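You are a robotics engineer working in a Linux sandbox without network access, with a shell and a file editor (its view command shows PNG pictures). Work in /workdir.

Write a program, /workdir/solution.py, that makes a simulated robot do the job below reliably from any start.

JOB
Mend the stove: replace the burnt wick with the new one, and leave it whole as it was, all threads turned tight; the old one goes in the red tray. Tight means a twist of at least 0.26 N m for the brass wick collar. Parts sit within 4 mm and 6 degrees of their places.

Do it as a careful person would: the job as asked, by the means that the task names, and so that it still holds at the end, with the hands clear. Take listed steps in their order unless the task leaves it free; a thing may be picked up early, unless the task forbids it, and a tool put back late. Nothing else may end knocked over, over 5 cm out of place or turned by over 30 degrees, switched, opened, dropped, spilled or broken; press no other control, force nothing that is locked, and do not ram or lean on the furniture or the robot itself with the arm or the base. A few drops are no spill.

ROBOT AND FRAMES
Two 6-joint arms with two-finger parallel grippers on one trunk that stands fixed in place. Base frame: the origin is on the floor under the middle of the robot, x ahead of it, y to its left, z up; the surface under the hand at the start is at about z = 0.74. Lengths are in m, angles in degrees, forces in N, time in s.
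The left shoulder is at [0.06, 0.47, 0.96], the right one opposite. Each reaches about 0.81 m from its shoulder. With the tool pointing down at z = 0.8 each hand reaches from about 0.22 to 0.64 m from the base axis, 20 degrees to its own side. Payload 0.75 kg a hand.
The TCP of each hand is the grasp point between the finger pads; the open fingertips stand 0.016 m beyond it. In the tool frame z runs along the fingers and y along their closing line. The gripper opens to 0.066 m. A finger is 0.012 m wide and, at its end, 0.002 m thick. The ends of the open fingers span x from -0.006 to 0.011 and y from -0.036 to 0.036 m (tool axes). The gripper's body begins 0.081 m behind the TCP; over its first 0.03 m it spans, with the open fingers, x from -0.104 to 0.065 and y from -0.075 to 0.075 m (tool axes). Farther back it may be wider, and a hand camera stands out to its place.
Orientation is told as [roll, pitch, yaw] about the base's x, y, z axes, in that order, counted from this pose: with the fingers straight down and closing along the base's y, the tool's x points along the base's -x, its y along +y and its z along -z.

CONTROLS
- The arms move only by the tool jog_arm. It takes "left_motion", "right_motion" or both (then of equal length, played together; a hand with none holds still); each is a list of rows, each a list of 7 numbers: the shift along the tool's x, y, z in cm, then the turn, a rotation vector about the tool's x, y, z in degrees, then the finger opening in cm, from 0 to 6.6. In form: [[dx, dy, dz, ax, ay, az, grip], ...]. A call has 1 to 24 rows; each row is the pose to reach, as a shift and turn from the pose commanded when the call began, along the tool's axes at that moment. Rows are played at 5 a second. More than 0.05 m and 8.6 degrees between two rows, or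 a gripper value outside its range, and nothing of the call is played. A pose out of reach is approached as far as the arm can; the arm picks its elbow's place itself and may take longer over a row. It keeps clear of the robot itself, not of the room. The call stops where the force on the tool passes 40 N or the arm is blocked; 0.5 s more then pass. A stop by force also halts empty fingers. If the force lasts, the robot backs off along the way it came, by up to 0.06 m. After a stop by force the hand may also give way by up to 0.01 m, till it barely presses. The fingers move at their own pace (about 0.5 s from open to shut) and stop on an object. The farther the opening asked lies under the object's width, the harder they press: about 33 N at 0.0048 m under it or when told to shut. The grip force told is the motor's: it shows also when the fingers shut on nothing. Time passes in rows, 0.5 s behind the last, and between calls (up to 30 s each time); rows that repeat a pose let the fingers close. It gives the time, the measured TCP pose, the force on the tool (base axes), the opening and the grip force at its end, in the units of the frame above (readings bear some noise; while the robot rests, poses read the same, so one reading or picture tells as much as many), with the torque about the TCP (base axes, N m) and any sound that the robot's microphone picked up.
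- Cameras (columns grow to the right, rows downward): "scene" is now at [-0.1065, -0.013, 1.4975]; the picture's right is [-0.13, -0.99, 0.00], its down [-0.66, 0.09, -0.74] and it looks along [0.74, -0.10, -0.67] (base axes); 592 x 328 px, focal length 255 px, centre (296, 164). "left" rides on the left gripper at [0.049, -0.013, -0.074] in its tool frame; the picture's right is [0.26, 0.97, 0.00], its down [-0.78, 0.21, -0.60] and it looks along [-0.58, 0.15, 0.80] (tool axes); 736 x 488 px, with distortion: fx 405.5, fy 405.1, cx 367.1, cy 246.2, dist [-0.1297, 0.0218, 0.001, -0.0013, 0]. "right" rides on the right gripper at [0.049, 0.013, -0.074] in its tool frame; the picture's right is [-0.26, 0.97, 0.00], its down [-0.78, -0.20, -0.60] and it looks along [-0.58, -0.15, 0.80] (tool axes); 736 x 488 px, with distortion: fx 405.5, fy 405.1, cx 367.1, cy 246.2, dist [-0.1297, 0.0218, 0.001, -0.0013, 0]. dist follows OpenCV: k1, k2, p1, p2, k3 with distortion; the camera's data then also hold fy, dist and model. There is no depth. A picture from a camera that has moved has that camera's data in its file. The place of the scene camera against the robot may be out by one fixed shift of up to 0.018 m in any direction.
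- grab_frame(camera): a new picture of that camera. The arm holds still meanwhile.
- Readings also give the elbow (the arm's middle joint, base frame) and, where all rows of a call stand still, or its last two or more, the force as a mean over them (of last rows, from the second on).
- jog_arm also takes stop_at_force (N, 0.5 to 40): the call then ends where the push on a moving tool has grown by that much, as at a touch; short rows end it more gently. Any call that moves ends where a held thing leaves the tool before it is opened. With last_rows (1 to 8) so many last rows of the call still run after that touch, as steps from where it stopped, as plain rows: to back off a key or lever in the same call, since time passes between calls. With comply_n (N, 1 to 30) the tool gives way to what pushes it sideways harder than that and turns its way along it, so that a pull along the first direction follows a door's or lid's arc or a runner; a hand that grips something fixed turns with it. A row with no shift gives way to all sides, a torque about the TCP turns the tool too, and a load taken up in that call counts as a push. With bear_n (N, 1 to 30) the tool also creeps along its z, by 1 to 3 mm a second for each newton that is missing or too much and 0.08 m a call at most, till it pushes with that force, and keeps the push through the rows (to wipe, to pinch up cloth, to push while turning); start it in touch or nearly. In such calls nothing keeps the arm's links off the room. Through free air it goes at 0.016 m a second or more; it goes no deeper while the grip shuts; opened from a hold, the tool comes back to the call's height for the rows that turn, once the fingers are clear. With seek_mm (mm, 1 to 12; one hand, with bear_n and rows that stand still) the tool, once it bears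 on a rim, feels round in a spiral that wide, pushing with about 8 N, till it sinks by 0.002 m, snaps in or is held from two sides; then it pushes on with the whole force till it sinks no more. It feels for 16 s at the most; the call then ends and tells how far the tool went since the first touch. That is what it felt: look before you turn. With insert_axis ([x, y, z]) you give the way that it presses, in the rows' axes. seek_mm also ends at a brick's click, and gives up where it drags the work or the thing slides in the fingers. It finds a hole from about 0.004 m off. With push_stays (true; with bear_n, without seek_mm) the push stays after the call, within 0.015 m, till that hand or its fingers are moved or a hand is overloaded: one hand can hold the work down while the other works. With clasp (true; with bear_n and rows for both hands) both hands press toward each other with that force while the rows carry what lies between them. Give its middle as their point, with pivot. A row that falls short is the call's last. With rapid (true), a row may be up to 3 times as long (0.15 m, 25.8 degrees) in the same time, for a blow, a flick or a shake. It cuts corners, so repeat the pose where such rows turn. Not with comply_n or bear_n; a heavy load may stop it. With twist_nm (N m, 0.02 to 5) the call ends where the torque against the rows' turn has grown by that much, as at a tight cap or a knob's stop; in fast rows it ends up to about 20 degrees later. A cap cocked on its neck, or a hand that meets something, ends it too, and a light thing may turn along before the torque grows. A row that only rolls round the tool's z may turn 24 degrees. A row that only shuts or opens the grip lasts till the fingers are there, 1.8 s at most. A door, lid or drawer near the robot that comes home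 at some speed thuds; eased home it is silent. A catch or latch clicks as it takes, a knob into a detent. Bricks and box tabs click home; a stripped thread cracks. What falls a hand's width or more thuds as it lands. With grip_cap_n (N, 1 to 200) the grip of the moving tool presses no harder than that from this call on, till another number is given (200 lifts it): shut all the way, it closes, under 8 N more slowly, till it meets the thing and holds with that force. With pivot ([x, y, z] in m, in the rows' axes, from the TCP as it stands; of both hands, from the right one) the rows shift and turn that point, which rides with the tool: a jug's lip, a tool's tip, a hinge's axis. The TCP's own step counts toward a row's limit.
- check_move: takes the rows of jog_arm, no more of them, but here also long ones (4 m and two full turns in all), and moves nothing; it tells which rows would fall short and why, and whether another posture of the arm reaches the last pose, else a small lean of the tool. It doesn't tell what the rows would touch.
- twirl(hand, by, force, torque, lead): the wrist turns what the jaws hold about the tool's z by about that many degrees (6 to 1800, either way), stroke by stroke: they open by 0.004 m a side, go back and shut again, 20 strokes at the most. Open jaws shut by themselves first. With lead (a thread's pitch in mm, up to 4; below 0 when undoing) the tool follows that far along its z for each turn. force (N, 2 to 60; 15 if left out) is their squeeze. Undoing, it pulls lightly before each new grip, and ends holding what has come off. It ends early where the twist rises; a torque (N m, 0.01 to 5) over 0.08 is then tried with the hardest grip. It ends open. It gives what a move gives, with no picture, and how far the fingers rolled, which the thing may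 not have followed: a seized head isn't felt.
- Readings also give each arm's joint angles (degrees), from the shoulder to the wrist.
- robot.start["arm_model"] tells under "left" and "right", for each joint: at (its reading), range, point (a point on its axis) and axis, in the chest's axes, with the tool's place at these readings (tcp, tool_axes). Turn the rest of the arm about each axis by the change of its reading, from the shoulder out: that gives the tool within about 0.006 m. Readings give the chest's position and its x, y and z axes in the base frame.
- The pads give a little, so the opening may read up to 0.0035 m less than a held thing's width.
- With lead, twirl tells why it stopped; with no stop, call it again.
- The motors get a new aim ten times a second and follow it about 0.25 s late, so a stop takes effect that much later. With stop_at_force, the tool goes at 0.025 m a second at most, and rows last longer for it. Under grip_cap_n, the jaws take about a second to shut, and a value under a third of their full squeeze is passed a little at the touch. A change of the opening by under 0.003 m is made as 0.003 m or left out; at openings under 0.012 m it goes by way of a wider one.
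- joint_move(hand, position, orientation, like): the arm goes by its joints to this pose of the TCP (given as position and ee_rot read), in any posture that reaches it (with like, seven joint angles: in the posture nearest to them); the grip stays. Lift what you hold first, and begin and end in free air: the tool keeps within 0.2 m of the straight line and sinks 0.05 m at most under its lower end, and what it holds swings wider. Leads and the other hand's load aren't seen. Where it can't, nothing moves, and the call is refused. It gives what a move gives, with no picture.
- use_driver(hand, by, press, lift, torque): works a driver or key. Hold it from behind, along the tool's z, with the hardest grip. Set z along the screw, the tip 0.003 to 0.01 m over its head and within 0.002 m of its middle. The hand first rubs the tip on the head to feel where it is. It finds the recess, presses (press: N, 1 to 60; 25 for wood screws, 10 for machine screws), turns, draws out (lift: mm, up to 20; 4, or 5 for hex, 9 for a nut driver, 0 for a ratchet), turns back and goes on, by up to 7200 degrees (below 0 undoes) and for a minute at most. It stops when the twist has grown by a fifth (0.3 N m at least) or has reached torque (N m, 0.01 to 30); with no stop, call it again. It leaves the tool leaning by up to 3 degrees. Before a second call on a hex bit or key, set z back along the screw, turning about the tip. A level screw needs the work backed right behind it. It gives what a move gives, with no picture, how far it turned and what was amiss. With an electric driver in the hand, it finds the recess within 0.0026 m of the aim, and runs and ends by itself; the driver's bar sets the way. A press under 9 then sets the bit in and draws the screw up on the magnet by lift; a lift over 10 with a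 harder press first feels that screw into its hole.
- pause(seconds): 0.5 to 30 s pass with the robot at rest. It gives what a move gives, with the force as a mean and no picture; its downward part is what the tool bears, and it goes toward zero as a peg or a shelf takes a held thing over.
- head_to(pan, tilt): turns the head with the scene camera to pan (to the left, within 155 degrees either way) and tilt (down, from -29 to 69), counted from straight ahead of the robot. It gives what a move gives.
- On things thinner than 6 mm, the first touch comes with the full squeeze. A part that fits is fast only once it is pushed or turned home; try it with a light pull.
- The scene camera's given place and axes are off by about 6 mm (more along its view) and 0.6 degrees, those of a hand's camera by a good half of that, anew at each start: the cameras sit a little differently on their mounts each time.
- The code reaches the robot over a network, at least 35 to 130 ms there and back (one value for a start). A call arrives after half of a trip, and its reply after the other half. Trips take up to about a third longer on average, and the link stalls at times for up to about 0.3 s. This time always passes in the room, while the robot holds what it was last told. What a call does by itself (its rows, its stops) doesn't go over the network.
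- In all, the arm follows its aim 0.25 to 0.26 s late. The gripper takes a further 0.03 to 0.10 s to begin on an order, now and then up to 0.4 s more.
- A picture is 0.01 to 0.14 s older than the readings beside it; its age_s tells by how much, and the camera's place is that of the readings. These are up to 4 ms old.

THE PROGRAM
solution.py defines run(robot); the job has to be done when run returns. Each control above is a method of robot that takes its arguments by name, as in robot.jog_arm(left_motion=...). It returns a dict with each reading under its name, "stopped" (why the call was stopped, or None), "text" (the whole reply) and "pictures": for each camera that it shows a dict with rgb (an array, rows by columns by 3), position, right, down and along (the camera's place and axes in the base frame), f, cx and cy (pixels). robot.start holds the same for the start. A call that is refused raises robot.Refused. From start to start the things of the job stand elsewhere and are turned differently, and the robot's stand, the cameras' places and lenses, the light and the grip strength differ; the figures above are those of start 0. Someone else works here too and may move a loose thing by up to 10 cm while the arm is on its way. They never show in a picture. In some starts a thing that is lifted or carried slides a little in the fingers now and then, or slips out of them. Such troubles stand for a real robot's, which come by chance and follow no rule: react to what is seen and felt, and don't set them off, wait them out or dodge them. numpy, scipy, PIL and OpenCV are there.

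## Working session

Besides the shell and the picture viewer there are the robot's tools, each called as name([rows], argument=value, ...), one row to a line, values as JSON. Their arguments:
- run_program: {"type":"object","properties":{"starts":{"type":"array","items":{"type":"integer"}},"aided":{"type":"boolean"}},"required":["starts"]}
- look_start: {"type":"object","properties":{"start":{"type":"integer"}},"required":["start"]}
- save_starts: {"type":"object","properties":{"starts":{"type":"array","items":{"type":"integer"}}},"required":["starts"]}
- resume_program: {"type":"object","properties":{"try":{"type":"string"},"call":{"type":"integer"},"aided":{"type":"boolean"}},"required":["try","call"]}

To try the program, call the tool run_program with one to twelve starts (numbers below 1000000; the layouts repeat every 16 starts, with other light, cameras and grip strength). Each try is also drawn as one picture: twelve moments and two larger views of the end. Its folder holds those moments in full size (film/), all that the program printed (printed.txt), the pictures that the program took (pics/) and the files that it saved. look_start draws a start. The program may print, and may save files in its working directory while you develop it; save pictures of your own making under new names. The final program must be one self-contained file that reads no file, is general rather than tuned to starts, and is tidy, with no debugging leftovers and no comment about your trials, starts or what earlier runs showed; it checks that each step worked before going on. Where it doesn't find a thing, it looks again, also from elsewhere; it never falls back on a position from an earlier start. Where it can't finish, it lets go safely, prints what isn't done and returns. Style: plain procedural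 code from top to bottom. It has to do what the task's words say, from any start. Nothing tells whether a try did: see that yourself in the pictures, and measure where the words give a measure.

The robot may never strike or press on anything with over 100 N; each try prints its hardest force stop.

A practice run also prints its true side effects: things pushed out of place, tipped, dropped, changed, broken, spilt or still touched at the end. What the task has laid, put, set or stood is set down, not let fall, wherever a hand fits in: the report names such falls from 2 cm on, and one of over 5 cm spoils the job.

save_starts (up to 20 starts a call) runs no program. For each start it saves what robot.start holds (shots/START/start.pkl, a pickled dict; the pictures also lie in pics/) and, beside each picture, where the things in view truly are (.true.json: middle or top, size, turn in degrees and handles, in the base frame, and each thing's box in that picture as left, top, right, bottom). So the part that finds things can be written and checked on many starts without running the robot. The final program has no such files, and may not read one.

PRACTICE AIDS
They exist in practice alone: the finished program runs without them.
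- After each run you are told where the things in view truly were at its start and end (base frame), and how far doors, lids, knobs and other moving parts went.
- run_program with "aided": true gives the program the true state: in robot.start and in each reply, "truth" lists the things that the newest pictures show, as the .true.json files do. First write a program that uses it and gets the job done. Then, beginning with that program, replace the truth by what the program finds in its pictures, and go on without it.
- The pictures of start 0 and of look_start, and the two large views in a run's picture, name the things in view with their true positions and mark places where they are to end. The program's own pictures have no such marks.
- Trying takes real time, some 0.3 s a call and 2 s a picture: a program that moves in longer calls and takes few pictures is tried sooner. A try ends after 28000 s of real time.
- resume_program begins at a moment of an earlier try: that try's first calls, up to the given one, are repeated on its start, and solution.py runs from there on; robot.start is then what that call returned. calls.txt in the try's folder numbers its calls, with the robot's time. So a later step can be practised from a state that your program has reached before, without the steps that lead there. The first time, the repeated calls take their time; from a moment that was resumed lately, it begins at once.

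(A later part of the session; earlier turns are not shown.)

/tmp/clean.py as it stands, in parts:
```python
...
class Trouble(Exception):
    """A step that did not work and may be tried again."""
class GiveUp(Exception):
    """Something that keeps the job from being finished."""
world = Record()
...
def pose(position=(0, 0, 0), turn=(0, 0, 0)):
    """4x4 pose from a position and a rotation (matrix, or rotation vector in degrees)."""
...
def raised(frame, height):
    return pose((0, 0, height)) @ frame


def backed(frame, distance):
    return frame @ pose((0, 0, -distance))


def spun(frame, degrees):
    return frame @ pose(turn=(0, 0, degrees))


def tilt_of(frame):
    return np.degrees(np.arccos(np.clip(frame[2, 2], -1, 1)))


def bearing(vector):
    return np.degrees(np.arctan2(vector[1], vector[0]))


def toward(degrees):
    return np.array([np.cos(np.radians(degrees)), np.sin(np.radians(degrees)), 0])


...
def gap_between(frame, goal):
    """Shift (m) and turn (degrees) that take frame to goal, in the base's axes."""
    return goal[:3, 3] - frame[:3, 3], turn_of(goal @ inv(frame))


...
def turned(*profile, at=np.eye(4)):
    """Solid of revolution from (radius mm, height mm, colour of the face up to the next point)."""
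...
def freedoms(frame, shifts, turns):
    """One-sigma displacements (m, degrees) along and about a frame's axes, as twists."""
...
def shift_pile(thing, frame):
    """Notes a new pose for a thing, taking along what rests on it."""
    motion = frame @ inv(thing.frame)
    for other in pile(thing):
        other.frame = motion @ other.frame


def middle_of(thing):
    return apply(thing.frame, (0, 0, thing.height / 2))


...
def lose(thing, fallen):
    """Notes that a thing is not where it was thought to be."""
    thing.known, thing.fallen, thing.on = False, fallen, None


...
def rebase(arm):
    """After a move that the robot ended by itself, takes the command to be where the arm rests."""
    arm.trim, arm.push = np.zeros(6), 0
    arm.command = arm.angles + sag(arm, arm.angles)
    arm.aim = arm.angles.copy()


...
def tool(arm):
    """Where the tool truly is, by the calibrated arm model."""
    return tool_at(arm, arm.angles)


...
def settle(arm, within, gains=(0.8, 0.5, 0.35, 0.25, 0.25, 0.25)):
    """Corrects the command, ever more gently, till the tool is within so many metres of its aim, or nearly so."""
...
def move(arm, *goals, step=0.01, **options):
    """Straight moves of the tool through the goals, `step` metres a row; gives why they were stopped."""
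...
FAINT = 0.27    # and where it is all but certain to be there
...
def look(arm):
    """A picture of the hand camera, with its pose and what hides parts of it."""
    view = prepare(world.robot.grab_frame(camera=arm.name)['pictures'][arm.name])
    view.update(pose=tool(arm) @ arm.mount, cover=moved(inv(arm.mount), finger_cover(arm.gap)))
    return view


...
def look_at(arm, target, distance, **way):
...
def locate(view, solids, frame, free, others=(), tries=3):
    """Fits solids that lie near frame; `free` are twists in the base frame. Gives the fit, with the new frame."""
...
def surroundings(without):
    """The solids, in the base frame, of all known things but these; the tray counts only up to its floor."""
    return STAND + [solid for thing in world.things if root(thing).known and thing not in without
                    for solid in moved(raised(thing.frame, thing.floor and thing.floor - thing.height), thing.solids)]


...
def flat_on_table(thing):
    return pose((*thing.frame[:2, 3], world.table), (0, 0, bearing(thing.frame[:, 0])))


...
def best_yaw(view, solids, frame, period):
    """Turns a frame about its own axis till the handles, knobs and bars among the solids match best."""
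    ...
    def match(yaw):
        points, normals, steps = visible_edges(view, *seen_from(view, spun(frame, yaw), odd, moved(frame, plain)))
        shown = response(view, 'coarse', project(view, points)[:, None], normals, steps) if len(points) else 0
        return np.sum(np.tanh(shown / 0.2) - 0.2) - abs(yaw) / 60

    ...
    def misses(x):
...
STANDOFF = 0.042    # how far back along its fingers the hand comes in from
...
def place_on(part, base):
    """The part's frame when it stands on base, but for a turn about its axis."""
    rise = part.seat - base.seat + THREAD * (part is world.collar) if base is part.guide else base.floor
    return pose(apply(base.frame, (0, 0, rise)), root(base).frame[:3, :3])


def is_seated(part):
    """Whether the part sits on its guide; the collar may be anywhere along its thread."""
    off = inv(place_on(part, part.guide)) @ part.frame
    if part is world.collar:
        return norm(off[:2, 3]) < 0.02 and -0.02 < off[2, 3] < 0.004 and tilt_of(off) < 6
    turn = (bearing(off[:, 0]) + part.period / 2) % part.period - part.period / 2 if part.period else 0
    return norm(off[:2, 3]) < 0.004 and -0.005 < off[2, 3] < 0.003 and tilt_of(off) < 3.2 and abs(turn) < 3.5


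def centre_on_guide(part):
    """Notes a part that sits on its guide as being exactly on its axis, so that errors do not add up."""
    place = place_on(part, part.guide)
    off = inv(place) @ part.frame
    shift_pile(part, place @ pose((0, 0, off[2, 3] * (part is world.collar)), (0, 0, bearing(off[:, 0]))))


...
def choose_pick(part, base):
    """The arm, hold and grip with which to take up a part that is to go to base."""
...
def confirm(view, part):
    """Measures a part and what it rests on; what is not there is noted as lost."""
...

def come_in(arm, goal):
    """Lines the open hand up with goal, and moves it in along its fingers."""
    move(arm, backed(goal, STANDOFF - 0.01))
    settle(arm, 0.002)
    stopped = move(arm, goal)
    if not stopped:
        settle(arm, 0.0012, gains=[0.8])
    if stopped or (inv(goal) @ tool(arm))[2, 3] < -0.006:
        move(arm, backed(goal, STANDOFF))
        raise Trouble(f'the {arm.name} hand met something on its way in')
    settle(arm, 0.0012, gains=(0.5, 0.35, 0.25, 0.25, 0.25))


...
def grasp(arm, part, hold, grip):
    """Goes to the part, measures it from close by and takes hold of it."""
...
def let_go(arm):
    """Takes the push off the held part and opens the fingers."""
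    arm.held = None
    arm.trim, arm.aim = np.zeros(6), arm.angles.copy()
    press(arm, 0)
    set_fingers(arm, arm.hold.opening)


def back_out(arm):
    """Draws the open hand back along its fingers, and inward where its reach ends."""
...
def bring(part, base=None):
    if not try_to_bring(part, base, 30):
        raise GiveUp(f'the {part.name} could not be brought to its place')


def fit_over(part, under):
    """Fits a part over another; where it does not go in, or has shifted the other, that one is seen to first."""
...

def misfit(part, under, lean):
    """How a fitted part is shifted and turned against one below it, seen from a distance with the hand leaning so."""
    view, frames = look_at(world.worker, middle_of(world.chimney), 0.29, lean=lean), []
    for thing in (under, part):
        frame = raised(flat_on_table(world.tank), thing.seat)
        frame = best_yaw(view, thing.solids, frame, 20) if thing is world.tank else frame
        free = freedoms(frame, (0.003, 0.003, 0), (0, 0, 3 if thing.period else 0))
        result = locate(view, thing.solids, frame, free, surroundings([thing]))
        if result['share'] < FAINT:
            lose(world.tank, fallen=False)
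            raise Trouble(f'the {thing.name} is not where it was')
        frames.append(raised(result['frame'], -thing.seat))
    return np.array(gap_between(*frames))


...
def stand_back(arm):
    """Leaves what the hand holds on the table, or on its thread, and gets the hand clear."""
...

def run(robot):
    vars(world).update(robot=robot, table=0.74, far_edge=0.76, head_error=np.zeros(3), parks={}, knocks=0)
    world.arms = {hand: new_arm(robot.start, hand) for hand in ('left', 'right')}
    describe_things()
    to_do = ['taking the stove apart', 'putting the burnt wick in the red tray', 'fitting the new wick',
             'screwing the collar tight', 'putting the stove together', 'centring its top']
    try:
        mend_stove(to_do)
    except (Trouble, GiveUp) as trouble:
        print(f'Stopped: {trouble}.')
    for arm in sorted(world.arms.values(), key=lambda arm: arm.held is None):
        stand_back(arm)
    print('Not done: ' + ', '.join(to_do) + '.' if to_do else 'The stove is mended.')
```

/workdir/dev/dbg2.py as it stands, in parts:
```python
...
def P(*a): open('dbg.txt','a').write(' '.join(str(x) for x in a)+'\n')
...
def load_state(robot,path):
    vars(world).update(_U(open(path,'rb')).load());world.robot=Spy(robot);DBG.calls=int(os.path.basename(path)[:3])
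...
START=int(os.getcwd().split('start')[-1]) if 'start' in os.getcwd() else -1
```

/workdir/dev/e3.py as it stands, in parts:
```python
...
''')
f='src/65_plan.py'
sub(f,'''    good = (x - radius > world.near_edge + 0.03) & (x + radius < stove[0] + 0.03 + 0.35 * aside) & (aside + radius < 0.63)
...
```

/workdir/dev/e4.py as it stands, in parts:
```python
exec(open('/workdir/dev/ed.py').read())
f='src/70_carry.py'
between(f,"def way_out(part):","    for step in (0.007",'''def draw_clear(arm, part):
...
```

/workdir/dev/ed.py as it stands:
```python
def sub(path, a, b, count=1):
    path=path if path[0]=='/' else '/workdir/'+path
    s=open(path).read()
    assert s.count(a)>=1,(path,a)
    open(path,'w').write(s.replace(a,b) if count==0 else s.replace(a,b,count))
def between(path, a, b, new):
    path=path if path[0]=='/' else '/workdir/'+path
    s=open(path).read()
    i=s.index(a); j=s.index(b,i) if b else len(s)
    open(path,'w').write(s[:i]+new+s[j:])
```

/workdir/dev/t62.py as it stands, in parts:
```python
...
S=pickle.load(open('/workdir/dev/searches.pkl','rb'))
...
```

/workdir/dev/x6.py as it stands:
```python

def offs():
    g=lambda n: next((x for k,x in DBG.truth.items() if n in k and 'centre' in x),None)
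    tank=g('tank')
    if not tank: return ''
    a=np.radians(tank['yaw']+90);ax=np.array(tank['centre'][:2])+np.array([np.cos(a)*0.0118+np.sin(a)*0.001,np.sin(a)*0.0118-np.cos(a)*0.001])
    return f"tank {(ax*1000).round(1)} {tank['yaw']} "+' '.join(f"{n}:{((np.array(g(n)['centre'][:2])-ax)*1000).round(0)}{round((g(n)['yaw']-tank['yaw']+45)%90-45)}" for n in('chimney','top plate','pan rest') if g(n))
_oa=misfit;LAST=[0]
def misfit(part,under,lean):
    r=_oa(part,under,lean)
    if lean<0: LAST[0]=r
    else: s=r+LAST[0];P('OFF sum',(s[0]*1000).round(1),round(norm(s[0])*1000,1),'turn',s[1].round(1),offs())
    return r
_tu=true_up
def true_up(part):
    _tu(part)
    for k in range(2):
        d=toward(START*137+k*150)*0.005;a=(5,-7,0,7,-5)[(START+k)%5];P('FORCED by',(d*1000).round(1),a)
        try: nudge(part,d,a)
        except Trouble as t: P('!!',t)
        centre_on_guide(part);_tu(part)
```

```bash
cd /workdir && sed -n 655,676p runs/039_start15/dbg.txt | cut -c1-220; echo ...; sed -n 686,692p runs/039_start15/dbg.txt | cut -c1-220; echo ...; sed -n 706,730p runs/039_start15/dbg.txt | cut -c1-220; echo; grep -n -m1 -A32 "^try_to_bring(pan rest" runs/039_start15/dbg.txt | tail -16 | cut -c1-200; cat src/40_kin.py | head -12
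```

```text
    let_go(left) [call 419 t 856 real 1417]
      press(left,0.0) ->  calls 1 p=[528.4 284.2 918. ] err=[ 0.5  0.  -0.6] 0.9deg F=[-0.9, 0.5, -1.7] Tz=-0.05 gap=5.5 q6=-94.6
      set_fingers(left,3.0) ->  calls 1 p=[528.8 284.3 917.8] err=[ 0.9  0.1 -0.8] 1.0deg F=[-0.7, 0.6, -0.5] Tz=-0.04 gap=30.5 q6=-94.5
    move(left,.) ->  calls 1 p=[527.9 284.9 955. ] err=[-0.3  0.2 -4.8] 1.0deg F=[-2.2, 0.1, -1.1] Tz=-0.04 gap=30.5 q6=-93.5
    look 64 left call 423
    observe(.,tank,.,.,.) -> True sh 0.55 n 120 moved [0.9 1.9 0.2] [-0.3 -0.2  0.3] at [601.1 249.7 740.7] tilt 0.4 yaw -90.1 truth d=[ 14.  -2. -27.] tilt 0 yaw -91.0
    observe(.,top plate,.,.,{'least': 0.27}) -> True sh 0.71 n 80 moved [-0.   0.1  0.2] [ 0.2 -0.2 -0. ] at [600.5 250.6 892.9] tilt 0.4 yaw -90.1 truth d=[ 0. -1.  1.] tilt 0 yaw -90.0
  in_place top plate chimney True [0.  0.1 0.2] [ 0.2 -0.2 -0. ]
  in_place top plate chimney True [0.  0.1 0.2] [ 0.2 -0.2 -0. ]
look 65 left call 424
is_missing(.,chimney) -> False sh 0.70 n 37 moved [-0.2 -0.1  0.4] [-0.2 -0.  -0. ] at [600.4 249.2 797.1] tilt 0.4 yaw -90.0 truth d=[ 0. -1.  1.] tilt 0 yaw -91.0
try_to_bring(pan rest,top plate,9.0) [call 424 t 861 real 1432]
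  choose_pick(pan rest,top plate) -> left top lean 0 world lean 0 q [-33.  63.  41.   1.  74.  -1.] cpu 58
  grasp(left,pan rest,hold,.) [call 424 t 861 real 1432]
    travel(left,.) ->  calls 2 p=[544.2 782.3 805.6] err=[-10.7  -1.1   0. ] 1.1deg F=[-7.0, -4.2, -0.1] Tz=-0.01 gap=30.5 q6=-0.4
    look 66 left call 427
    observe(.,pan rest,.,.,{'least': 0.27}) -> True sh 0.55 n 182 moved [ 0.3  0.  -0.8] [-0.5 -0.3  0. ] at [579.8 798.4 737.7] tilt 1.0 yaw -12.5 truth d=[-1. -1. -2.] tilt 0 yaw -12.0
    come_in(left,.) [call 427 t 869 real 1442]
      move(left,.) ->  calls 1 p=[545.1 781.  792.9] err=[-9.9 -2.7 -1.9] 1.1deg F=[-2.1, -1.1, -0.2] Tz=0.0 gap=30.5 q6=-0.5
      settle(left,0.002) ->  calls 6 p=[541.5 775.  779.1] err=[-13.5  -8.7 -15.7] 3.4deg F=[-4.4, -3.0, 0.3] Tz=-0.05 gap=30.5 q6=-1.0
      move(left,.) ->  calls 1 p=[544.  776.3 755. ] err=[-11.3  -6.9  -7.8] 2.5deg F=[-4.0, -2.1, 5.4] Tz=0.02 gap=30.4 q6=-1.0
      settle(left,0.0012,{'gains': [0.8]}) ->  calls 1 p=[544.  776.4 755. ] err=[-11.2  -6.9  -7.8] 2.7deg F=[-3.9, -2.7, 5.4] Tz=0.02 gap=30.5 q6=-1.0
...
    !! lift_off(left) the pan rest does not come up
  choose_pick(pan rest,top plate) -> left top lean 0 world lean 1 q [-33.  64.  41.   2.  74.  -1.] cpu 59
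  grasp(left,pan rest,hold,.) [call 447 t 907 real 1494]
    travel(left,.) ->  calls 1 p=[547.  777.4 801.6] err=[-11.1  -0.5  -3.2] 1.3deg F=[2.2, 1.0, -1.6] Tz=-0.02 gap=29.7 q6=-0.6
    look 67 left call 449
    observe(.,pan rest,.,.,{'least': 0.27}) -> True sh 0.53 n 177 moved [-5.6  6.1  0.2] [ 0.3 -0.1  0.6] at [577.8 797.8 737.9] tilt 1.3 yaw -12.4 truth d=[-1. -1. -2.] tilt 0 yaw -12.0
    come_in(left,.) [call 449 t 909 real 1498]
...
    !! lift_off(left) the pan rest does not come up
  choose_pick(pan rest,top plate) -> left top lean 20 world lean 20 q [-33.  48.  75.   4.  35.  -3.] cpu 59
  grasp(left,pan rest,hold,.) [call 469 t 947 real 1546]
    travel(left,.) ->  calls 1 p=[532.9 768.2 799.9] err=[-10.4  -0.9  -3.4] 1.2deg F=[0.8, 0.6, -0.2] Tz=-0.02 gap=29.7 q6=-2.1
    look 68 left call 471
    observe(.,pan rest,.,.,{'least': 0.27}) -> True sh 0.55 n 186 moved [-6.1  6.4  0.1] [0.5 0.7 0.6] at [575.1 797.1 737.9] tilt 1.1 yaw -12.2 truth d=[-1. -1. -2.] tilt 0 yaw -12.0
    come_in(left,.) [call 471 t 950 real 1551]
      move(left,.) ->  calls 1 p=[531.1 774.4 792.8] err=[-9.9 -1.9 -1.5] 1.0deg F=[-1.2, -0.3, 0.5] Tz=0.01 gap=29.7 q6=-1.5
      settle(left,0.002) ->  calls 2 p=[541.3 774.6 794.4] err=[ 0.2 -1.7  0.2] 0.4deg F=[-0.1, -0.5, -1.0] Tz=0.02 gap=29.7 q6=-1.5
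      move(left,.) ->  calls 1 p=[549.5 779.7 764.2] err=[-0.9 -2.   0.1] 0.3deg F=[-3.0, -2.4, 0.3] Tz=0.01 gap=29.7 q6=-1.7
      settle(left,0.0012,{'gains': [0.8]}) ->  calls 1 p=[552.7 782.  764.1] err=[ 2.3  0.3 -0. ] 0.5deg F=[0.9, 0.1, 0.4] Tz=0.03 gap=29.7 q6=-2.0
      settle(left,0.0012,{'gains': (0.5, 0.35, 0.25, 0.25, 0.25)}) ->  calls 1 p=[551.  782.5 764.3] err=[0.6 0.8 0.2] 0.2deg F=[0.1, -0.5, 0.8] Tz=0.04 gap=29.7 q6=-1.7
    set_fingers(left,0.0,200.0) ->  calls 1 p=[551.  782.1 764.2] err=[0.6 0.4 0.1] 0.2deg F=[-0.9, -0.3, -0.1] Tz=0.0 gap=7.7 q6=-1.7
  lift_off(left) [call 478 t 964 real 1566]
    move(left,.,.,{'step': 0.007}) ->  calls 1 p=[546.9 779.6 779. ] err=[-3.5 -2.1 -9.3] 1.2deg F=[0.5, 0.1, -4.6] Tz=0.04 gap=7.7 q6=-1.5
    settle(left,0.004) ->  calls 2 p=[548.6 781.5 787.5] err=[-1.8 -0.2 -0.9] 0.5deg F=[-2.6, -1.2, -4.1] Tz=-0.01 gap=7.7 q6=-1.6
  set_down(left,top plate,.) [call 481 t 970 real 1577]
    travel(left,.) ->  calls 2 p=[584.  264.8 968.4] err=[ 4.2 -5.2  8.5] 0.8deg F=[-3.1, 0.4, -3.9] Tz=-0.02 gap=7.7 q6=-30.4
    look 69 left call 484
    observe_held(.,left) -> True at [604.3 244.8 942.8] tilt 2.5 last sh 0.13 n 30 moved [-1.  -5.6 -3.1] [-7.4  1.5  0.1] at [604.3 244.8 942.8] tilt 2.5 yaw -90.3 truth d=[-0. -1. -0.] tilt 1 yaw -91.0
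    observe(.,tank,.,.,.) -> True sh 0.42 n 47 moved [-0.6  0.5 -0.2] [ 0.  -0.1  0. ] at [600.  249.4 740.3] tilt 0.1 yaw -90.1 truth d=[ 13.  -3. -27.] tilt 0 yaw -91.0
    lower(left,.,0.013) [call 484 t 977 real 1592]
      move(left,.) ->  calls 1 p=[586.6 263.9 956.4] err=[ 6.1 -5.2 10.7] 1.2deg F=[-2.4, 1.0, -3.4] Tz=-0.01 gap=7.7 q6=-30.1
      settle(left,0.0008) ->  calls 4 p=[580.9 268.9 946. ] err=[ 0.4 -0.2  0.3] 0.2deg F=[-2.6, 0.7, -4.1] Tz=0.0 gap=7.7 q6=-30.3
      move(left,.,{'step': 0.004}) ->  calls 1 p=[582.8 268.4 930.6] err=[ 2.3 -0.7  8. ] 1.0deg F=[0.2, 0.4, -0.5] Tz=-0.07 gap=7.7 q6=-31.3

48-  set_down(left,.,.) [call 23 t 69 real 144]
49-    travel(left,.) ->  calls 2 p=[553.7 783.3 784.6] err=[-2.1  1.1 -0.4] 0.3deg F=[-6.4, -4.4, -2.3] Tz=0.01 gap=7.7 q6=-1.2
50-    look 9 left call 26
51-    observe_held(.,left) -> True at [577.7 798.4 759.6] tilt 1.4 last sh 0.29 n 59 moved [5.8 3.1 3.6] [  6.9 -12.1   1.1] at [577.7 798.4 759.6] tilt 1.4 yaw -13.5 truth d=[-2. -2. -2.] tilt 1 yaw
52-    lower(left,.,0.0) [call 26 t 76 real 163]
53-      move(left,.) ->  calls 1 p=[554.  781.8 767.4] err=[-1.6 -0.8 -3.6] 0.5deg F=[-1.3, -1.1, -3.6] Tz=0.06 gap=7.7 q6=-1.0
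54-      settle(left,0.002) ->  calls 4 p=[553.8 782.  768.6] err=[-1.8 -0.6 -2.3] 0.6deg F=[-4.1, -2.7, -3.4] Tz=0.01 gap=7.7 q6=-0.6
55-      move(left,.,{'step': 0.004}) ->  calls 1 p=[555.2 783.2 765.1] err=[-0.4  0.6  4.2] 0.1deg F=[-6.4, -3.4, -3.0] Tz=-0.01 gap=7.7 q6=-0.8
56-    lower(left,.,0.0) -> True
57-    let_go(left) [call 32 t 89 real 189]
58-      press(left,0.0) ->  calls 1 p=[554.9 783.  764.4] err=[-0.3 -0.2 -0.7] 0.1deg F=[2.5, 1.4, -1.6] Tz=0.03 gap=7.7 q6=-0.8
59-      set_fingers(left,3.0) ->  calls 1 p=[554.6 782.8 764.4] err=[-0.6 -0.4 -0.8] 0.2deg F=[-0.7, -0.4, 0.5] Tz=0.0 gap=29.7 q6=-0.8
60-    move(left,.) ->  calls 1 p=[550.9 782.  795.8] err=[ -2.8  -1.1 -10.5] 1.1deg F=[4.6, 3.3, -1.4] Tz=0.02 gap=29.7 q6=-0.8
61-    look 10 left call 36
62-    observe(.,pan rest,.,.,{'least': 0.27}) -> True sh 0.55 n 184 moved [-0.6  0.6 -2. ] [-0.4 -0.1  0.3] at [579.4 798.5 738.5] tilt 0.4 yaw -12.5 truth d=[-2. -1. -2.] tilt 0 yaw -12.0
63-  in_place pan rest None True None
# ---------------------------------------------------------------- arm model

STRAIGHT_ELBOW = 13.0
ARM_LENGTH = 0.606      # from the shoulder to the wrist


def arm_links(start, hand):
    """The six joints' axes and the tool's pose at one set of joint angles, in the base frame."""
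    model = start['arm_model'][hand]
    chest = pose(start['chest position'], Rotation.from_matrix(np.transpose(start['chest axes'])).as_matrix())
    real = [k for k, axis in enumerate(model['axis']) if norm(axis) > 0.5]
    tcp = pose(model['tcp'], Rotation.from_matrix(np.transpose(model['tool_axes'])).as_matrix())
```

```bash
cd /workdir && python - <<'E'
import glob,re,numpy as np
T=[];S=[]
for f in sorted(glob.glob('runs/02[345]_*/dbg.txt')+glob.glob('runs/03[789]_*/dbg.txt')):
    L=open(f).read().split('\n');worst=0;ws=0
    for i,l in enumerate(L):
        m=re.match(r'\s*(travel|settle)\((\w+),(.*?)\) ->.*?p=\[(.*?)\] err=\[(.*?)\] ([\d.]+)deg.*gap=([\d.]+)',l)
        if not m: continue
        e=np.array(m[5].split(),float);n=np.linalg.norm(e)
        if m[1]=='travel':
            nxt=L[i+2] if i+2<len(L) else ''
            if 'observe_held' not in nxt: T.append((n,float(m[6])));worst=max(worst,n)
        else:
            S.append(n)
            if n>5: ws+=1;print('   ',f.split('/')[1],i,l.strip()[:130])
T=np.array(T);print(len(T),np.percentile(T[:,0],[50,75,90,95,99,100]).round(1),np.percentile(T[:,1],[50,90,99]),len(S),np.percentile(S,[50,90,99,100]).round(1))
E
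```

```text
    023_start10 109 settle(left,0.004) ->  calls 0 p=[ 516.4  260.8 1015.1] err=[ 0.5 -1.6 -5.1] 0.6deg F=[4.6, -2.1, -1.2] Tz=0.0 gap=4.5 q6=-94.3
    023_start11 109 settle(left,0.004) ->  calls 0 p=[ 517.   219.3 1014. ] err=[-0.   0.4 -5. ] 0.6deg F=[-2.1, 1.9, -3.3] Tz=0.0 gap=3.9 q6=-89.5
    023_start11 282 settle(left,0.004) ->  calls 0 p=[551.7 202.5 921.9] err=[-0.3  0.1 -5.3] 0.7deg F=[0.2, -0.3, -1.4] Tz=0.02 gap=47.0 q6=159.6
    023_start14 282 settle(left,0.004) ->  calls 0 p=[550.6 296.  920. ] err=[ 0.1 -0.2 -5.3] 0.3deg F=[2.3, -1.2, -0.8] Tz=-0.01 gap=46.8 q6=159.4
    023_start15 512 settle(left,0.001) ->  calls 4 p=[594.5 249.5 841.7] err=[-2.   0.2 -5.3] 0.4deg F=[1.5, -0.1, -1.3] Tz=0.05 gap=64.5 q6=20.1
    023_start4 318 settle(left,0.004) ->  calls 0 p=[550.1 296.9 913.6] err=[-2.3  0.3 -4.6] 0.7deg F=[0.6, -1.4, -0.1] Tz=0.0 gap=38.4 q6=4.5
    023_start5 282 settle(left,0.004) ->  calls 0 p=[553.7 302.3 919. ] err=[-0.1  0.1 -5.6] 0.4deg F=[3.2, -1.5, -0.7] Tz=-0.02 gap=46.7 q6=159.5
    023_start6 109 settle(left,0.004) ->  calls 1 p=[ 517.6  218.9 1013.5] err=[-0.5 -0.1 -5.2] 0.8deg F=[2.0, -0.9, -3.3] Tz=0.04 gap=4.2 q6=-88.2
    023_start6 176 settle(left,0.004) ->  calls 0 p=[553.1 202.8 914. ] err=[-0.1  0.7 -5.4] 0.5deg F=[1.9, -0.6, -0.9] Tz=0.01 gap=43.3 q6=1.3
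    023_start9 62 settle(left,0.004) ->  calls 0 p=[530.8 220.4 950.5] err=[-0.2  0.4 -6. ] 0.8deg F=[3.7, -0.9, -2.2] Tz=-0.04 gap=7.8 q6=-14.3
    023_start9 193 settle(left,0.004) ->  calls 0 p=[551.7 199.7 915. ] err=[-1.1  1.1 -5.1] 0.6deg F=[-1.4, 0.7, -2.3] Tz=0.04 gap=42.4 q6=3.0
    024_start16 444 settle(left,0.0008) ->  calls 6 p=[552.3 145.6 883.9] err=[-0.4 -0.6 -6.9] 0.2deg F=[8.2, -5.2, -0.4] Tz=0.04 gap=47.3 q6=-8.2
    024_start16 471 settle(left,0.0012,{'gains': [0.8]}) ->  calls 1 p=[550.  148.6 857.8] err=[0.2 0.5 5. ] 0.2deg F=[-2.2, 1.4, -0.9] Tz=-0.03 gap=6
    024_start18 80 settle(left,0.004) ->  calls 0 p=[476.1 280.9 943.8] err=[-0.8  1.  -5.1] 0.7deg F=[1.6, 0.2, -2.4] Tz=0.02 gap=4.9 q6=-87.0
    024_start19 114 settle(left,0.004) ->  calls 0 p=[ 515.4  216.  1014.9] err=[-1.9  1.  -4.9] 0.8deg F=[-4.6, 1.8, -5.8] Tz=-0.02 gap=4.0 q6=-89.3
    024_start20 412 settle(left,0.004) ->  calls 0 p=[461.3  41.2 794.8] err=[-1.3  2.  -4.7] 0.5deg F=[-0.2, 0.0, -1.2] Tz=-0.04 gap=38.5 q6=4.1
    024_start21 677 settle(left,0.004) ->  calls 0 p=[513.4 547.4 779. ] err=[-1.3  0.2 -5.8] 0.7deg F=[2.0, 0.9, -3.5] Tz=-0.01 gap=5.1 q6=-86.1
    024_start22 151 settle(left,0.004) ->  calls 0 p=[553.2 202.4 973.1] err=[-0.6 -0.1 -5.1] 0.6deg F=[0.5, 0.0, -2.2] Tz=0.0 gap=57.0 q6=0.9
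    024_start25 114 settle(left,0.004) ->  calls 0 p=[ 518.1  216.3 1012.9] err=[ 0.8  0.3 -5.4] 0.7deg F=[1.7, -0.8, -2.2] Tz=-0.02 gap=3.8 q6=-86.4
    024_start25 279 settle(left,0.004) ->  calls 0 p=[551.3 200.1 919.6] err=[-1.7  1.  -5.2] 0.8deg F=[-1.8, 1.6, -2.0] Tz=-0.02 gap=46.4 q6=159.7
    024_start26 347 settle(left,0.0012,{'gains': [0.8]}) ->  calls 1 p=[402.9 -50.9 774.5] err=[-1.   1.8 -4.8] 0.5deg F=[0.8, -2.2, -1.0] Tz=0.01 gap
    024_start27 185 settle(left,0.004) ->  calls 0 p=[551.6 202.9 914.2] err=[-1.4  0.6 -5.6] 0.7deg F=[-2.4, 1.8, -1.7] Tz=-0.03 gap=43.4 q6=0.5
    025_start29 741 settle(left,0.004) ->  calls 6 p=[531.1 726.7 782.7] err=[-4.1 -1.8 -3.4] 0.9deg F=[0.9, 1.2, -4.0] Tz=-0.04 gap=5.5 q6=-91.1
    025_start30 139 settle(left,0.004) ->  calls 0 p=[ 483.   318.2 1020.3] err=[-0.3 -0.1 -6.1] 0.8deg F=[1.8, -1.0, -3.5] Tz=0.03 gap=4.3 q6=-87.8
    025_start31 441 settle(left,0.004) ->  calls 0 p=[293.  -18.8 795. ] err=[-0.5  1.4 -4.9] 0.4deg F=[0.5, -0.1, -1.3] Tz=0.01 gap=38.6 q6=0.4
    025_start33 185 settle(left,0.004) ->  calls 0 p=[551.8 250.2 915.1] err=[-1.1  0.4 -4.9] 0.5deg F=[0.8, -0.9, -1.5] Tz=0.0 gap=43.6 q6=-1.4
    025_start35 46 settle(left,0.004) ->  calls 0 p=[531.3 221.3 955. ] err=[-0.8  1.3 -5.1] 0.7deg F=[-0.8, 0.7, -4.4] Tz=0.03 gap=7.6 q6=-17.2
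    025_start36 142 settle(left,0.004) ->  calls 0 p=[ 506.3  272.3 1026.2] err=[-0.9  0.8 -5.6] 0.9deg F=[1.4, -0.6, -2.8] Tz=0.06 gap=4.0 q6=-80.4
    025_start38 457 settle(left,0.004) ->  calls 0 p=[601.6  56.6 794.1] err=[-0.5  0.3 -5. ] 0.2deg F=[6.2, -3.9, -2.0] Tz=-0.01 gap=38.4 q6=0.5
    037_start17 46 settle(left,0.004) ->  calls 0 p=[530.1 272.1 950.8] err=[-1.1  1.3 -5.1] 0.9deg F=[-3.5, 1.4, -5.5] Tz=0.03 gap=7.7 q6=-24.3
    037_start18 151 settle(left,0.004) ->  calls 0 p=[552.3 249.1 973.4] err=[-0.3  0.3 -5.7] 0.5deg F=[2.1, -0.8, -0.9] Tz=0.04 gap=57.5 q6=2.2
    037_start31 185 settle(left,0.004) ->  calls 0 p=[600.9 248.3 914.5] err=[-0.9  1.1 -5.2] 0.7deg F=[-1.3, 1.1, -0.5] Tz=-0.01 gap=43.4 q6=-0.4
    037_start31 347 settle(left,0.0012,{'gains': [0.8]}) ->  calls 1 p=[612.6  58.6 775.7] err=[-1.2  0.1 -5. ] 0.5deg F=[-2.0, 1.6, -1.1] Tz=0.02 gap
    037_start31 637 settle(left,0.0012,{'gains': [0.8]}) ->  calls 1 p=[598.8 581.5 775.2] err=[ 4.3  1.6 10.3] 0.7deg F=[-6.9, -1.6, 13.9] Tz=0.0 gap
    037_start38 352 settle(left,0.004) ->  calls 0 p=[602.1  56.5 794. ] err=[-0.7  0.1 -5.4] 0.5deg F=[4.9, -2.8, -2.2] Tz=-0.07 gap=38.2 q6=0.3
    038_start14 46 settle(left,0.004) ->  calls 0 p=[529.  316.4 953.7] err=[-0.2 -0.1 -5.8] 0.8deg F=[5.5, -1.8, -3.2] Tz=-0.01 gap=7.6 q6=-24.0
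    038_start15 151 settle(left,0.004) ->  calls 0 p=[601.  247.5 973.2] err=[-0.6  0.3 -5.6] 0.8deg F=[-2.0, 1.2, -2.3] Tz=0.04 gap=57.4 q6=-0.4
    038_start15 215 settle(left,0.0012,{'gains': [0.8]}) ->  calls 1 p=[598.4 247.7 841.7] err=[-0.4 -0.6 -5.1] 0.2deg F=[2.6, -1.0, -0.8] Tz=0.02 gap
    038_start16 114 settle(left,0.004) ->  calls 0 p=[ 514.7  168.8 1014.6] err=[-0.2  0.6 -5.4] 0.7deg F=[0.2, 0.7, -2.7] Tz=-0.02 gap=3.3 q6=-90.8
    038_start16 180 settle(left,0.0012,{'gains': [0.8]}) ->  calls 1 p=[550.1 146.5 875.1] err=[-1.1 -0.2 -5.7] 0.3deg F=[7.2, -4.9, -0.5] Tz=0.02 gap
    038_start16 359 settle(right,0.004) ->  calls 0 p=[282.   28.7 794.2] err=[-0.9 -2.  -4.5] 0.6deg F=[-1.3, -3.3, 0.0] Tz=-0.04 gap=38.7 q6=1.9
    038_start22 114 settle(left,0.004) ->  calls 1 p=[ 518.7  218.2 1012.3] err=[ 0.3 -0.  -5.7] 0.6deg F=[2.4, -1.6, -2.6] Tz=0.01 gap=4.2 q6=-88.1
    038_start22 279 settle(left,0.004) ->  calls 0 p=[552.6 203.3 918.2] err=[-0.6  0.9 -5.4] 0.7deg F=[5.5, -2.4, -0.9] Tz=-0.02 gap=47.0 q6=159.5
    038_start22 662 settle(left,0.004) ->  calls 1 p=[ 514.8  215.6 1012.1] err=[ 0.4 -0.4 -6.1] 0.6deg F=[2.4, -1.2, -2.7] Tz=-0.06 gap=4.5 q6=-88.5
    038_start29 185 settle(left,0.004) ->  calls 0 p=[551.8 247.4 915.6] err=[-0.3  0.3 -5. ] 0.4deg F=[4.0, -1.3, -0.4] Tz=0.02 gap=43.2 q6=-1.4
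    038_start30 352 settle(left,0.004) ->  calls 0 p=[506.5  76.1 793.7] err=[-0.1 -0.6 -5.6] 0.2deg F=[2.2, -2.2, -2.5] Tz=0.01 gap=38.2 q6=1.3
    039_start14 352 settle(left,0.004) ->  calls 0 p=[506.   78.3 793.8] err=[-0.4  2.2 -4.9] 0.6deg F=[0.2, -0.4, -1.0] Tz=-0.01 gap=38.2 q6=1.8
    039_start15 151 settle(left,0.004) ->  calls 0 p=[601.3 248.1 974.7] err=[-0.8  0.6 -5.7] 0.9deg F=[-2.6, 0.8, -2.6] Tz=-0.04 gap=57.4 q6=-0.3
    039_start15 347 settle(left,0.0012,{'gains': [0.8]}) ->  calls 1 p=[614.5  59.  774.2] err=[-0.3  0.8 -5.7] 0.3deg F=[6.2, -4.6, -1.5] Tz=-0.02 ga
    039_start15 673 settle(left,0.002) ->  calls 6 p=[541.5 775.  779.1] err=[-13.5  -8.7 -15.7] 3.4deg F=[-4.4, -3.0, 0.3] Tz=-0.05 gap=30.5 q6=-1.0
    039_start15 675 settle(left,0.0012,{'gains': [0.8]}) ->  calls 1 p=[544.  776.4 755. ] err=[-11.2  -6.9  -7.8] 2.7deg F=[-3.9, -2.7, 5.4] Tz=0.02 
    039_start15 676 settle(left,0.0012,{'gains': (0.5, 0.35, 0.25, 0.25, 0.25)}) ->  calls 5 p=[544.4 776.7 754.2] err=[-10.9  -6.6  -8.6] 2.7deg F=[-
    039_start15 693 settle(left,0.002) ->  calls 6 p=[541.3 777.  781.8] err=[-11.4  -6.2 -13.1] 2.7deg F=[0.9, 1.7, 0.1] Tz=-0.05 gap=29.7 q6=-1.2
    039_start15 695 settle(left,0.0012,{'gains': [0.8]}) ->  calls 1 p=[543.1 777.  754.6] err=[-10.   -5.6  -8.3] 2.3deg F=[-1.1, 0.3, 8.2] Tz=0.04 g
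    039_start15 696 settle(left,0.0012,{'gains': (0.5, 0.35, 0.25, 0.25, 0.25)}) ->  calls 5 p=[543.5 777.4 754.6] err=[-9.6 -5.3 -8.3] 2.3deg F=[-0.3
    039_start19 151 settle(left,0.004) ->  calls 0 p=[553.4 199.3 973. ] err=[ 0.8  0.7 -5.3] 0.7deg F=[-2.3, 1.5, -2.0] Tz=0.02 gap=57.1 q6=0.4
    039_start27 114 settle(left,0.004) ->  calls 0 p=[ 515.9  219.3 1013.8] err=[-1.   0.5 -5. ] 0.7deg F=[3.9, -1.6, -1.6] Tz=0.03 gap=3.9 q6=-89.8
    039_start27 399 settle(left,0.004) ->  calls 0 p=[414.7 -33.8 794.3] err=[-0.7  0.4 -5.1] 0.3deg F=[2.4, -3.6, -1.5] Tz=-0.02 gap=38.6 q6=-1.2
    039_start27 829 settle(left,0.004) ->  calls 0 p=[533.2 224.2 952.7] err=[-0.1  0.4 -5.9] 0.5deg F=[2.9, -1.4, -3.6] Tz=-0.03 gap=7.6 q6=-16.7
    039_start30 727 settle(left,0.004) ->  calls 1 p=[597.1 504.  859.8] err=[-1.6 -0.1 -4.8] 0.6deg F=[-0.1, -0.2, -3.7] Tz=0.06 gap=4.9 q6=-150.6
1985 [ 2.6  3.9  5.6  6.9  9.9 13.5] [0.4 1.  1.5] 4586 [ 1.2  2.7  5.2 22.5]
```

```bash
cd /workdir && export OMP_NUM_THREADS=1 OPENBLAS_NUM_THREADS=1 && python - <<'E'
import sys;sys.path.insert(0,'dev')
from ed import *
sub('src/70_carry.py','''def come_in(arm, goal):
    """Lines the open hand up with goal, and moves it in along its fingers."""
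    move(arm, backed(goal, STANDOFF - 0.01))
    settle(arm, 0.002)
    stopped''','''def line_up(arm, goal):
    """Settles the hand at goal in free air; where it stays off, its command is tied to the readings anew."""
    for _ in range(3):
        move(arm, goal)
        settle(arm, 0.002)
        if norm(gap_between(tool(arm), goal)[0]) < 0.006:
            return
        rebase(arm)
    raise Trouble(f'the {arm.name} hand cannot be lined up')


def come_in(arm, goal):
    """Lines the open hand up with goal, and moves it in along its fingers."""
    line_up(arm, backed(goal, STANDOFF - 0.01))
    stopped''')
sub('src/65_plan.py','''def is_seated(part):''','''def stray_turn(part):
    """Degrees by which a part on its guide is turned from the nearest of its proper turns."""
    turn = bearing((inv(place_on(part, part.guide)) @ part.frame)[:, 0])
    return (turn + part.period / 2) % part.period - part.period / 2 if part.period else 0


def is_seated(part):''')
sub('src/65_plan.py','''    turn = (bearing(off[:, 0]) + part.period / 2) % part.period - part.period / 2 if part.period else 0
    return norm(off[:2, 3]) < 0.004 and -0.005 < off[2, 3] < 0.003 and tilt_of(off) < 3.2 and abs(turn) < 3.5
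''','''    level = -0.005 < off[2, 3] < 0.003 and tilt_of(off) < 3.2
    return level and norm(off[:2, 3]) < 0.004 and abs(stray_turn(part)) < 3.5
''')
between('src/70_carry.py','def misfit(',None,'''def off_axis(part, under, lean):
    """How far a fitted part stands off the axis of one below it, seen from a distance; notes how both are turned."""
    view, places = look_at(world.worker, middle_of(world.chimney), 0.29, lean=lean), []
    for thing in (under, part):
        frame = raised(flat_on_table(thing), thing.seat)
        frame = best_yaw(view, thing.solids, frame, 30) if thing.period else frame
        free = freedoms(frame, (0.003, 0.003, 0), (0, 0, 3 if thing.period else 0))
        result = locate(view, thing.solids, frame, free, surroundings([thing]))
        if result['share'] < FAINT:
            lose(world.tank, fallen=False)
            raise Trouble(f'the {thing.name} is not where it was')
        shift_pile(thing, spun(thing.frame, bearing((inv(thing.frame) @ result['frame'])[:, 0])))
        places.append(result['frame'][:2, 3])
    return np.r_[places[1] - places[0], 0]


def nudge(part, shift):
    """Shifts and squares a fitted part without lifting it; it takes along those below, once their play is used up."""
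    arm, hold, grip = choose_pick(part, part.guide)
    grasp(arm, part, hold, grip)
    move(arm, pose(shift) @ spun(part.frame, -stray_turn(part)) @ arm.grip)
    settle(arm, 0.0008)
    let_go(arm)
    centre_on_guide(part)
    part.misses.clear()
    back_out(arm)
    confirm(look(arm), part)


def true_up(part):
    """Sees to it that the play of the fits under the topmost part has not added up."""
    for count in range(5):
        try:
            off = off_axis(part.guide, world.tank, 20) + off_axis(part, part.guide, -5)
            if norm(off) < 0.0026 + 0.0002 * count and is_seated(part):
                return
            nudge(part, -off)
        except Trouble as trouble:
            print(f'Trying again: {trouble}.')
        bring(part, part.guide)
    raise GiveUp(f'the {part.name} could not be centred over the tank')


''')
between('dev/x6.py','_oa=misfit',None,'''_oa=off_axis;LAST=[0]
def off_axis(part,under,lean):
    r=_oa(part,under,lean)
    if lean>0: LAST[0]=r
    else: s=r+LAST[0];P('OFF sum',(s*1000).round(1),round(norm(s)*1000,1),'turn',round(stray_turn(part),1),offs())
    return r
_tu=true_up;_st=stray_turn
def true_up(part):
    global stray_turn
    _tu(part)
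    for k in range(2):
        d=toward(START*137+k*150)*0.004;a=(5,-7,0,7,-5)[(START+k)%5];P('FORCED by',(d*1000).round(1),a)
        stray_turn=lambda p:-a
        try: nudge(part,d)
        except Trouble as t: P('!!',t)
        stray_turn=_st;centre_on_guide(part)
        if k: part.frame=spun(part.frame,-_st(part))
        _tu(part)
''')
open('dev/x7.py','w').write('''
def run(robot):
    import glob
    load_state(robot,sorted(glob.glob(f'/workdir/runs/039_start{START}/s/*try_to_bring_pan_rest_top_plate_9*'))[0])
    describe=world.rest
    try:
        fit_over(world.rest,world.plate);true_up(world.rest)
    except Exception: P(traceback.format_exc());raise
    for arm in world.arms.values(): stand_back(arm)
''')
E
cat src/*.py > /tmp/clean.py && python dev/lint.py /tmp/clean.py; awk 'length>120' /tmp/clean.py; bash dev/mk.sh dev/x6.py dev/x7.py; ls runs/039_start{15,27,19}/s/*pan_rest_top_plate_9*
```

```text
unused top ['run']
attrs never read set()
runs/039_start15/s/424_try_to_bring_pan_rest_top_plate_9.0.pkl
runs/039_start19/s/423_try_to_bring_pan_rest_top_plate_9.0.pkl
runs/039_start27/s/409_try_to_bring_pan_rest_top_plate_9.0.pkl
```

resume_program(try="039_start15", call=424, aided=true)

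```text
start 15: the program ran to its end; ended at 1103 s after 132 calls; force stops 0; side effects: none; picture: runs/040_start15/film.png
truly, at the start (base frame, m): new wick middle [0.612, 0.061, 0.763], turned -50.0 degrees; flame spreader middle [0.6, 0.25, 0.86], turned -90.0 degrees; burner cone middle [0.6, 0.25, 0.844], turned -90.0 degrees; stove chimney middle [0.6, 0.25, 0.85], turned -90.0 degrees; stove top plate middle [0.6, 0.25, 0.902], turned -90.0 degrees; iron pan rest middle [0.6, 0.25, 0.913], turned -90.0 degrees; stove scrap top [0.388, 0.103, 0.744], turned 79.0 degrees; red tray middle [0.388, 0.103, 0.755], turned 79.0 degrees; paraffin stove tank middle [0.589, 0.251, 0.799], turned -90.0 degrees
truly, at the end (base frame, m): flame spreader middle [0.598, 0.25, 0.86], turned -88.0 degrees; burner cone middle [0.6, 0.25, 0.844], turned -91.0 degrees; stove chimney middle [0.599, 0.251, 0.85], turned -91.0 degrees; stove top plate middle [0.6, 0.252, 0.902], turned -91.0 degrees; iron pan rest middle [0.599, 0.251, 0.913], turned -91.0 degrees; burnt wick middle [0.39, 0.102, 0.767], turned -108.0 degrees; stove scrap top [0.388, 0.102, 0.744], turned 79.0 degrees; paraffin stove tank middle [0.587, 0.252, 0.799], turned -91.0 degrees
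```

resume_program(try="039_start19", call=423, aided=true)

```text
start 19: the program ran to its end; ended at 1086 s after 115 calls; force stops 0; side effects: none; picture: runs/041_start19/film.png
truly, at the start (base frame, m): new wick middle [0.313, 0.023, 0.763], turned 125.0 degrees; flame spreader middle [0.55, 0.2, 0.86], turned -90.0 degrees; burner cone middle [0.55, 0.2, 0.844], turned -90.0 degrees; stove chimney middle [0.55, 0.2, 0.85], turned -90.0 degrees; stove top plate middle [0.55, 0.2, 0.902], turned -90.0 degrees; iron pan rest middle [0.55, 0.2, 0.913], turned -90.0 degrees; stove scrap top [0.536, -0.007, 0.744], turned -55.0 degrees; red tray middle [0.536, -0.007, 0.755], turned -55.0 degrees; paraffin stove tank middle [0.539, 0.201, 0.799], turned -90.0 degrees
truly, at the end (base frame, m): flame spreader middle [0.548, 0.2, 0.86], turned -89.0 degrees; burner cone middle [0.548, 0.201, 0.844], turned -89.0 degrees; stove chimney middle [0.55, 0.201, 0.85], turned -89.0 degrees; stove top plate middle [0.549, 0.2, 0.902], turned -88.0 degrees; iron pan rest middle [0.55, 0.2, 0.913], turned -90.0 degrees; burnt wick middle [0.534, -0.012, 0.767], turned -107.0 degrees; stove scrap top [0.536, -0.007, 0.744], turned -55.0 degrees; paraffin stove tank middle [0.538, 0.202, 0.799], turned -91.0 degrees
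```

resume_program(try="039_start27", call=409, aided=true)

```text
start 27: the program ran to its end; ended at 1030 s after 105 calls; force stops 0; side effects: none; picture: runs/042_start27/film.png
truly, at the start (base frame, m): new wick middle [0.413, -0.036, 0.763], turned -50.0 degrees; flame spreader middle [0.55, 0.2, 0.86], turned -90.0 degrees; burner cone middle [0.55, 0.2, 0.844], turned -90.0 degrees; stove chimney middle [0.55, 0.2, 0.85], turned -90.0 degrees; stove top plate middle [0.55, 0.2, 0.902], turned -90.0 degrees; iron pan rest middle [0.55, 0.2, 0.913], turned -90.0 degrees; stove scrap top [0.583, -0.153, 0.744], turned -79.0 degrees; paraffin stove tank middle [0.539, 0.201, 0.799], turned -90.0 degrees; red tray middle [0.583, -0.153, 0.755], turned -79.0 degrees
truly, at the end (base frame, m): flame spreader middle [0.552, 0.201, 0.86], turned -92.0 degrees; burner cone middle [0.551, 0.202, 0.844], turned -90.0 degrees; stove chimney middle [0.551, 0.201, 0.85], turned -90.0 degrees; stove top plate middle [0.55, 0.2, 0.902], turned -93.0 degrees; iron pan rest middle [0.551, 0.201, 0.913], turned -91.0 degrees; burnt wick middle [0.58, -0.153, 0.767], turned -160.0 degrees; stove scrap top [0.583, -0.152, 0.744], turned -79.0 degrees; paraffin stove tank middle [0.54, 0.202, 0.799], turned -91.0 degrees
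```

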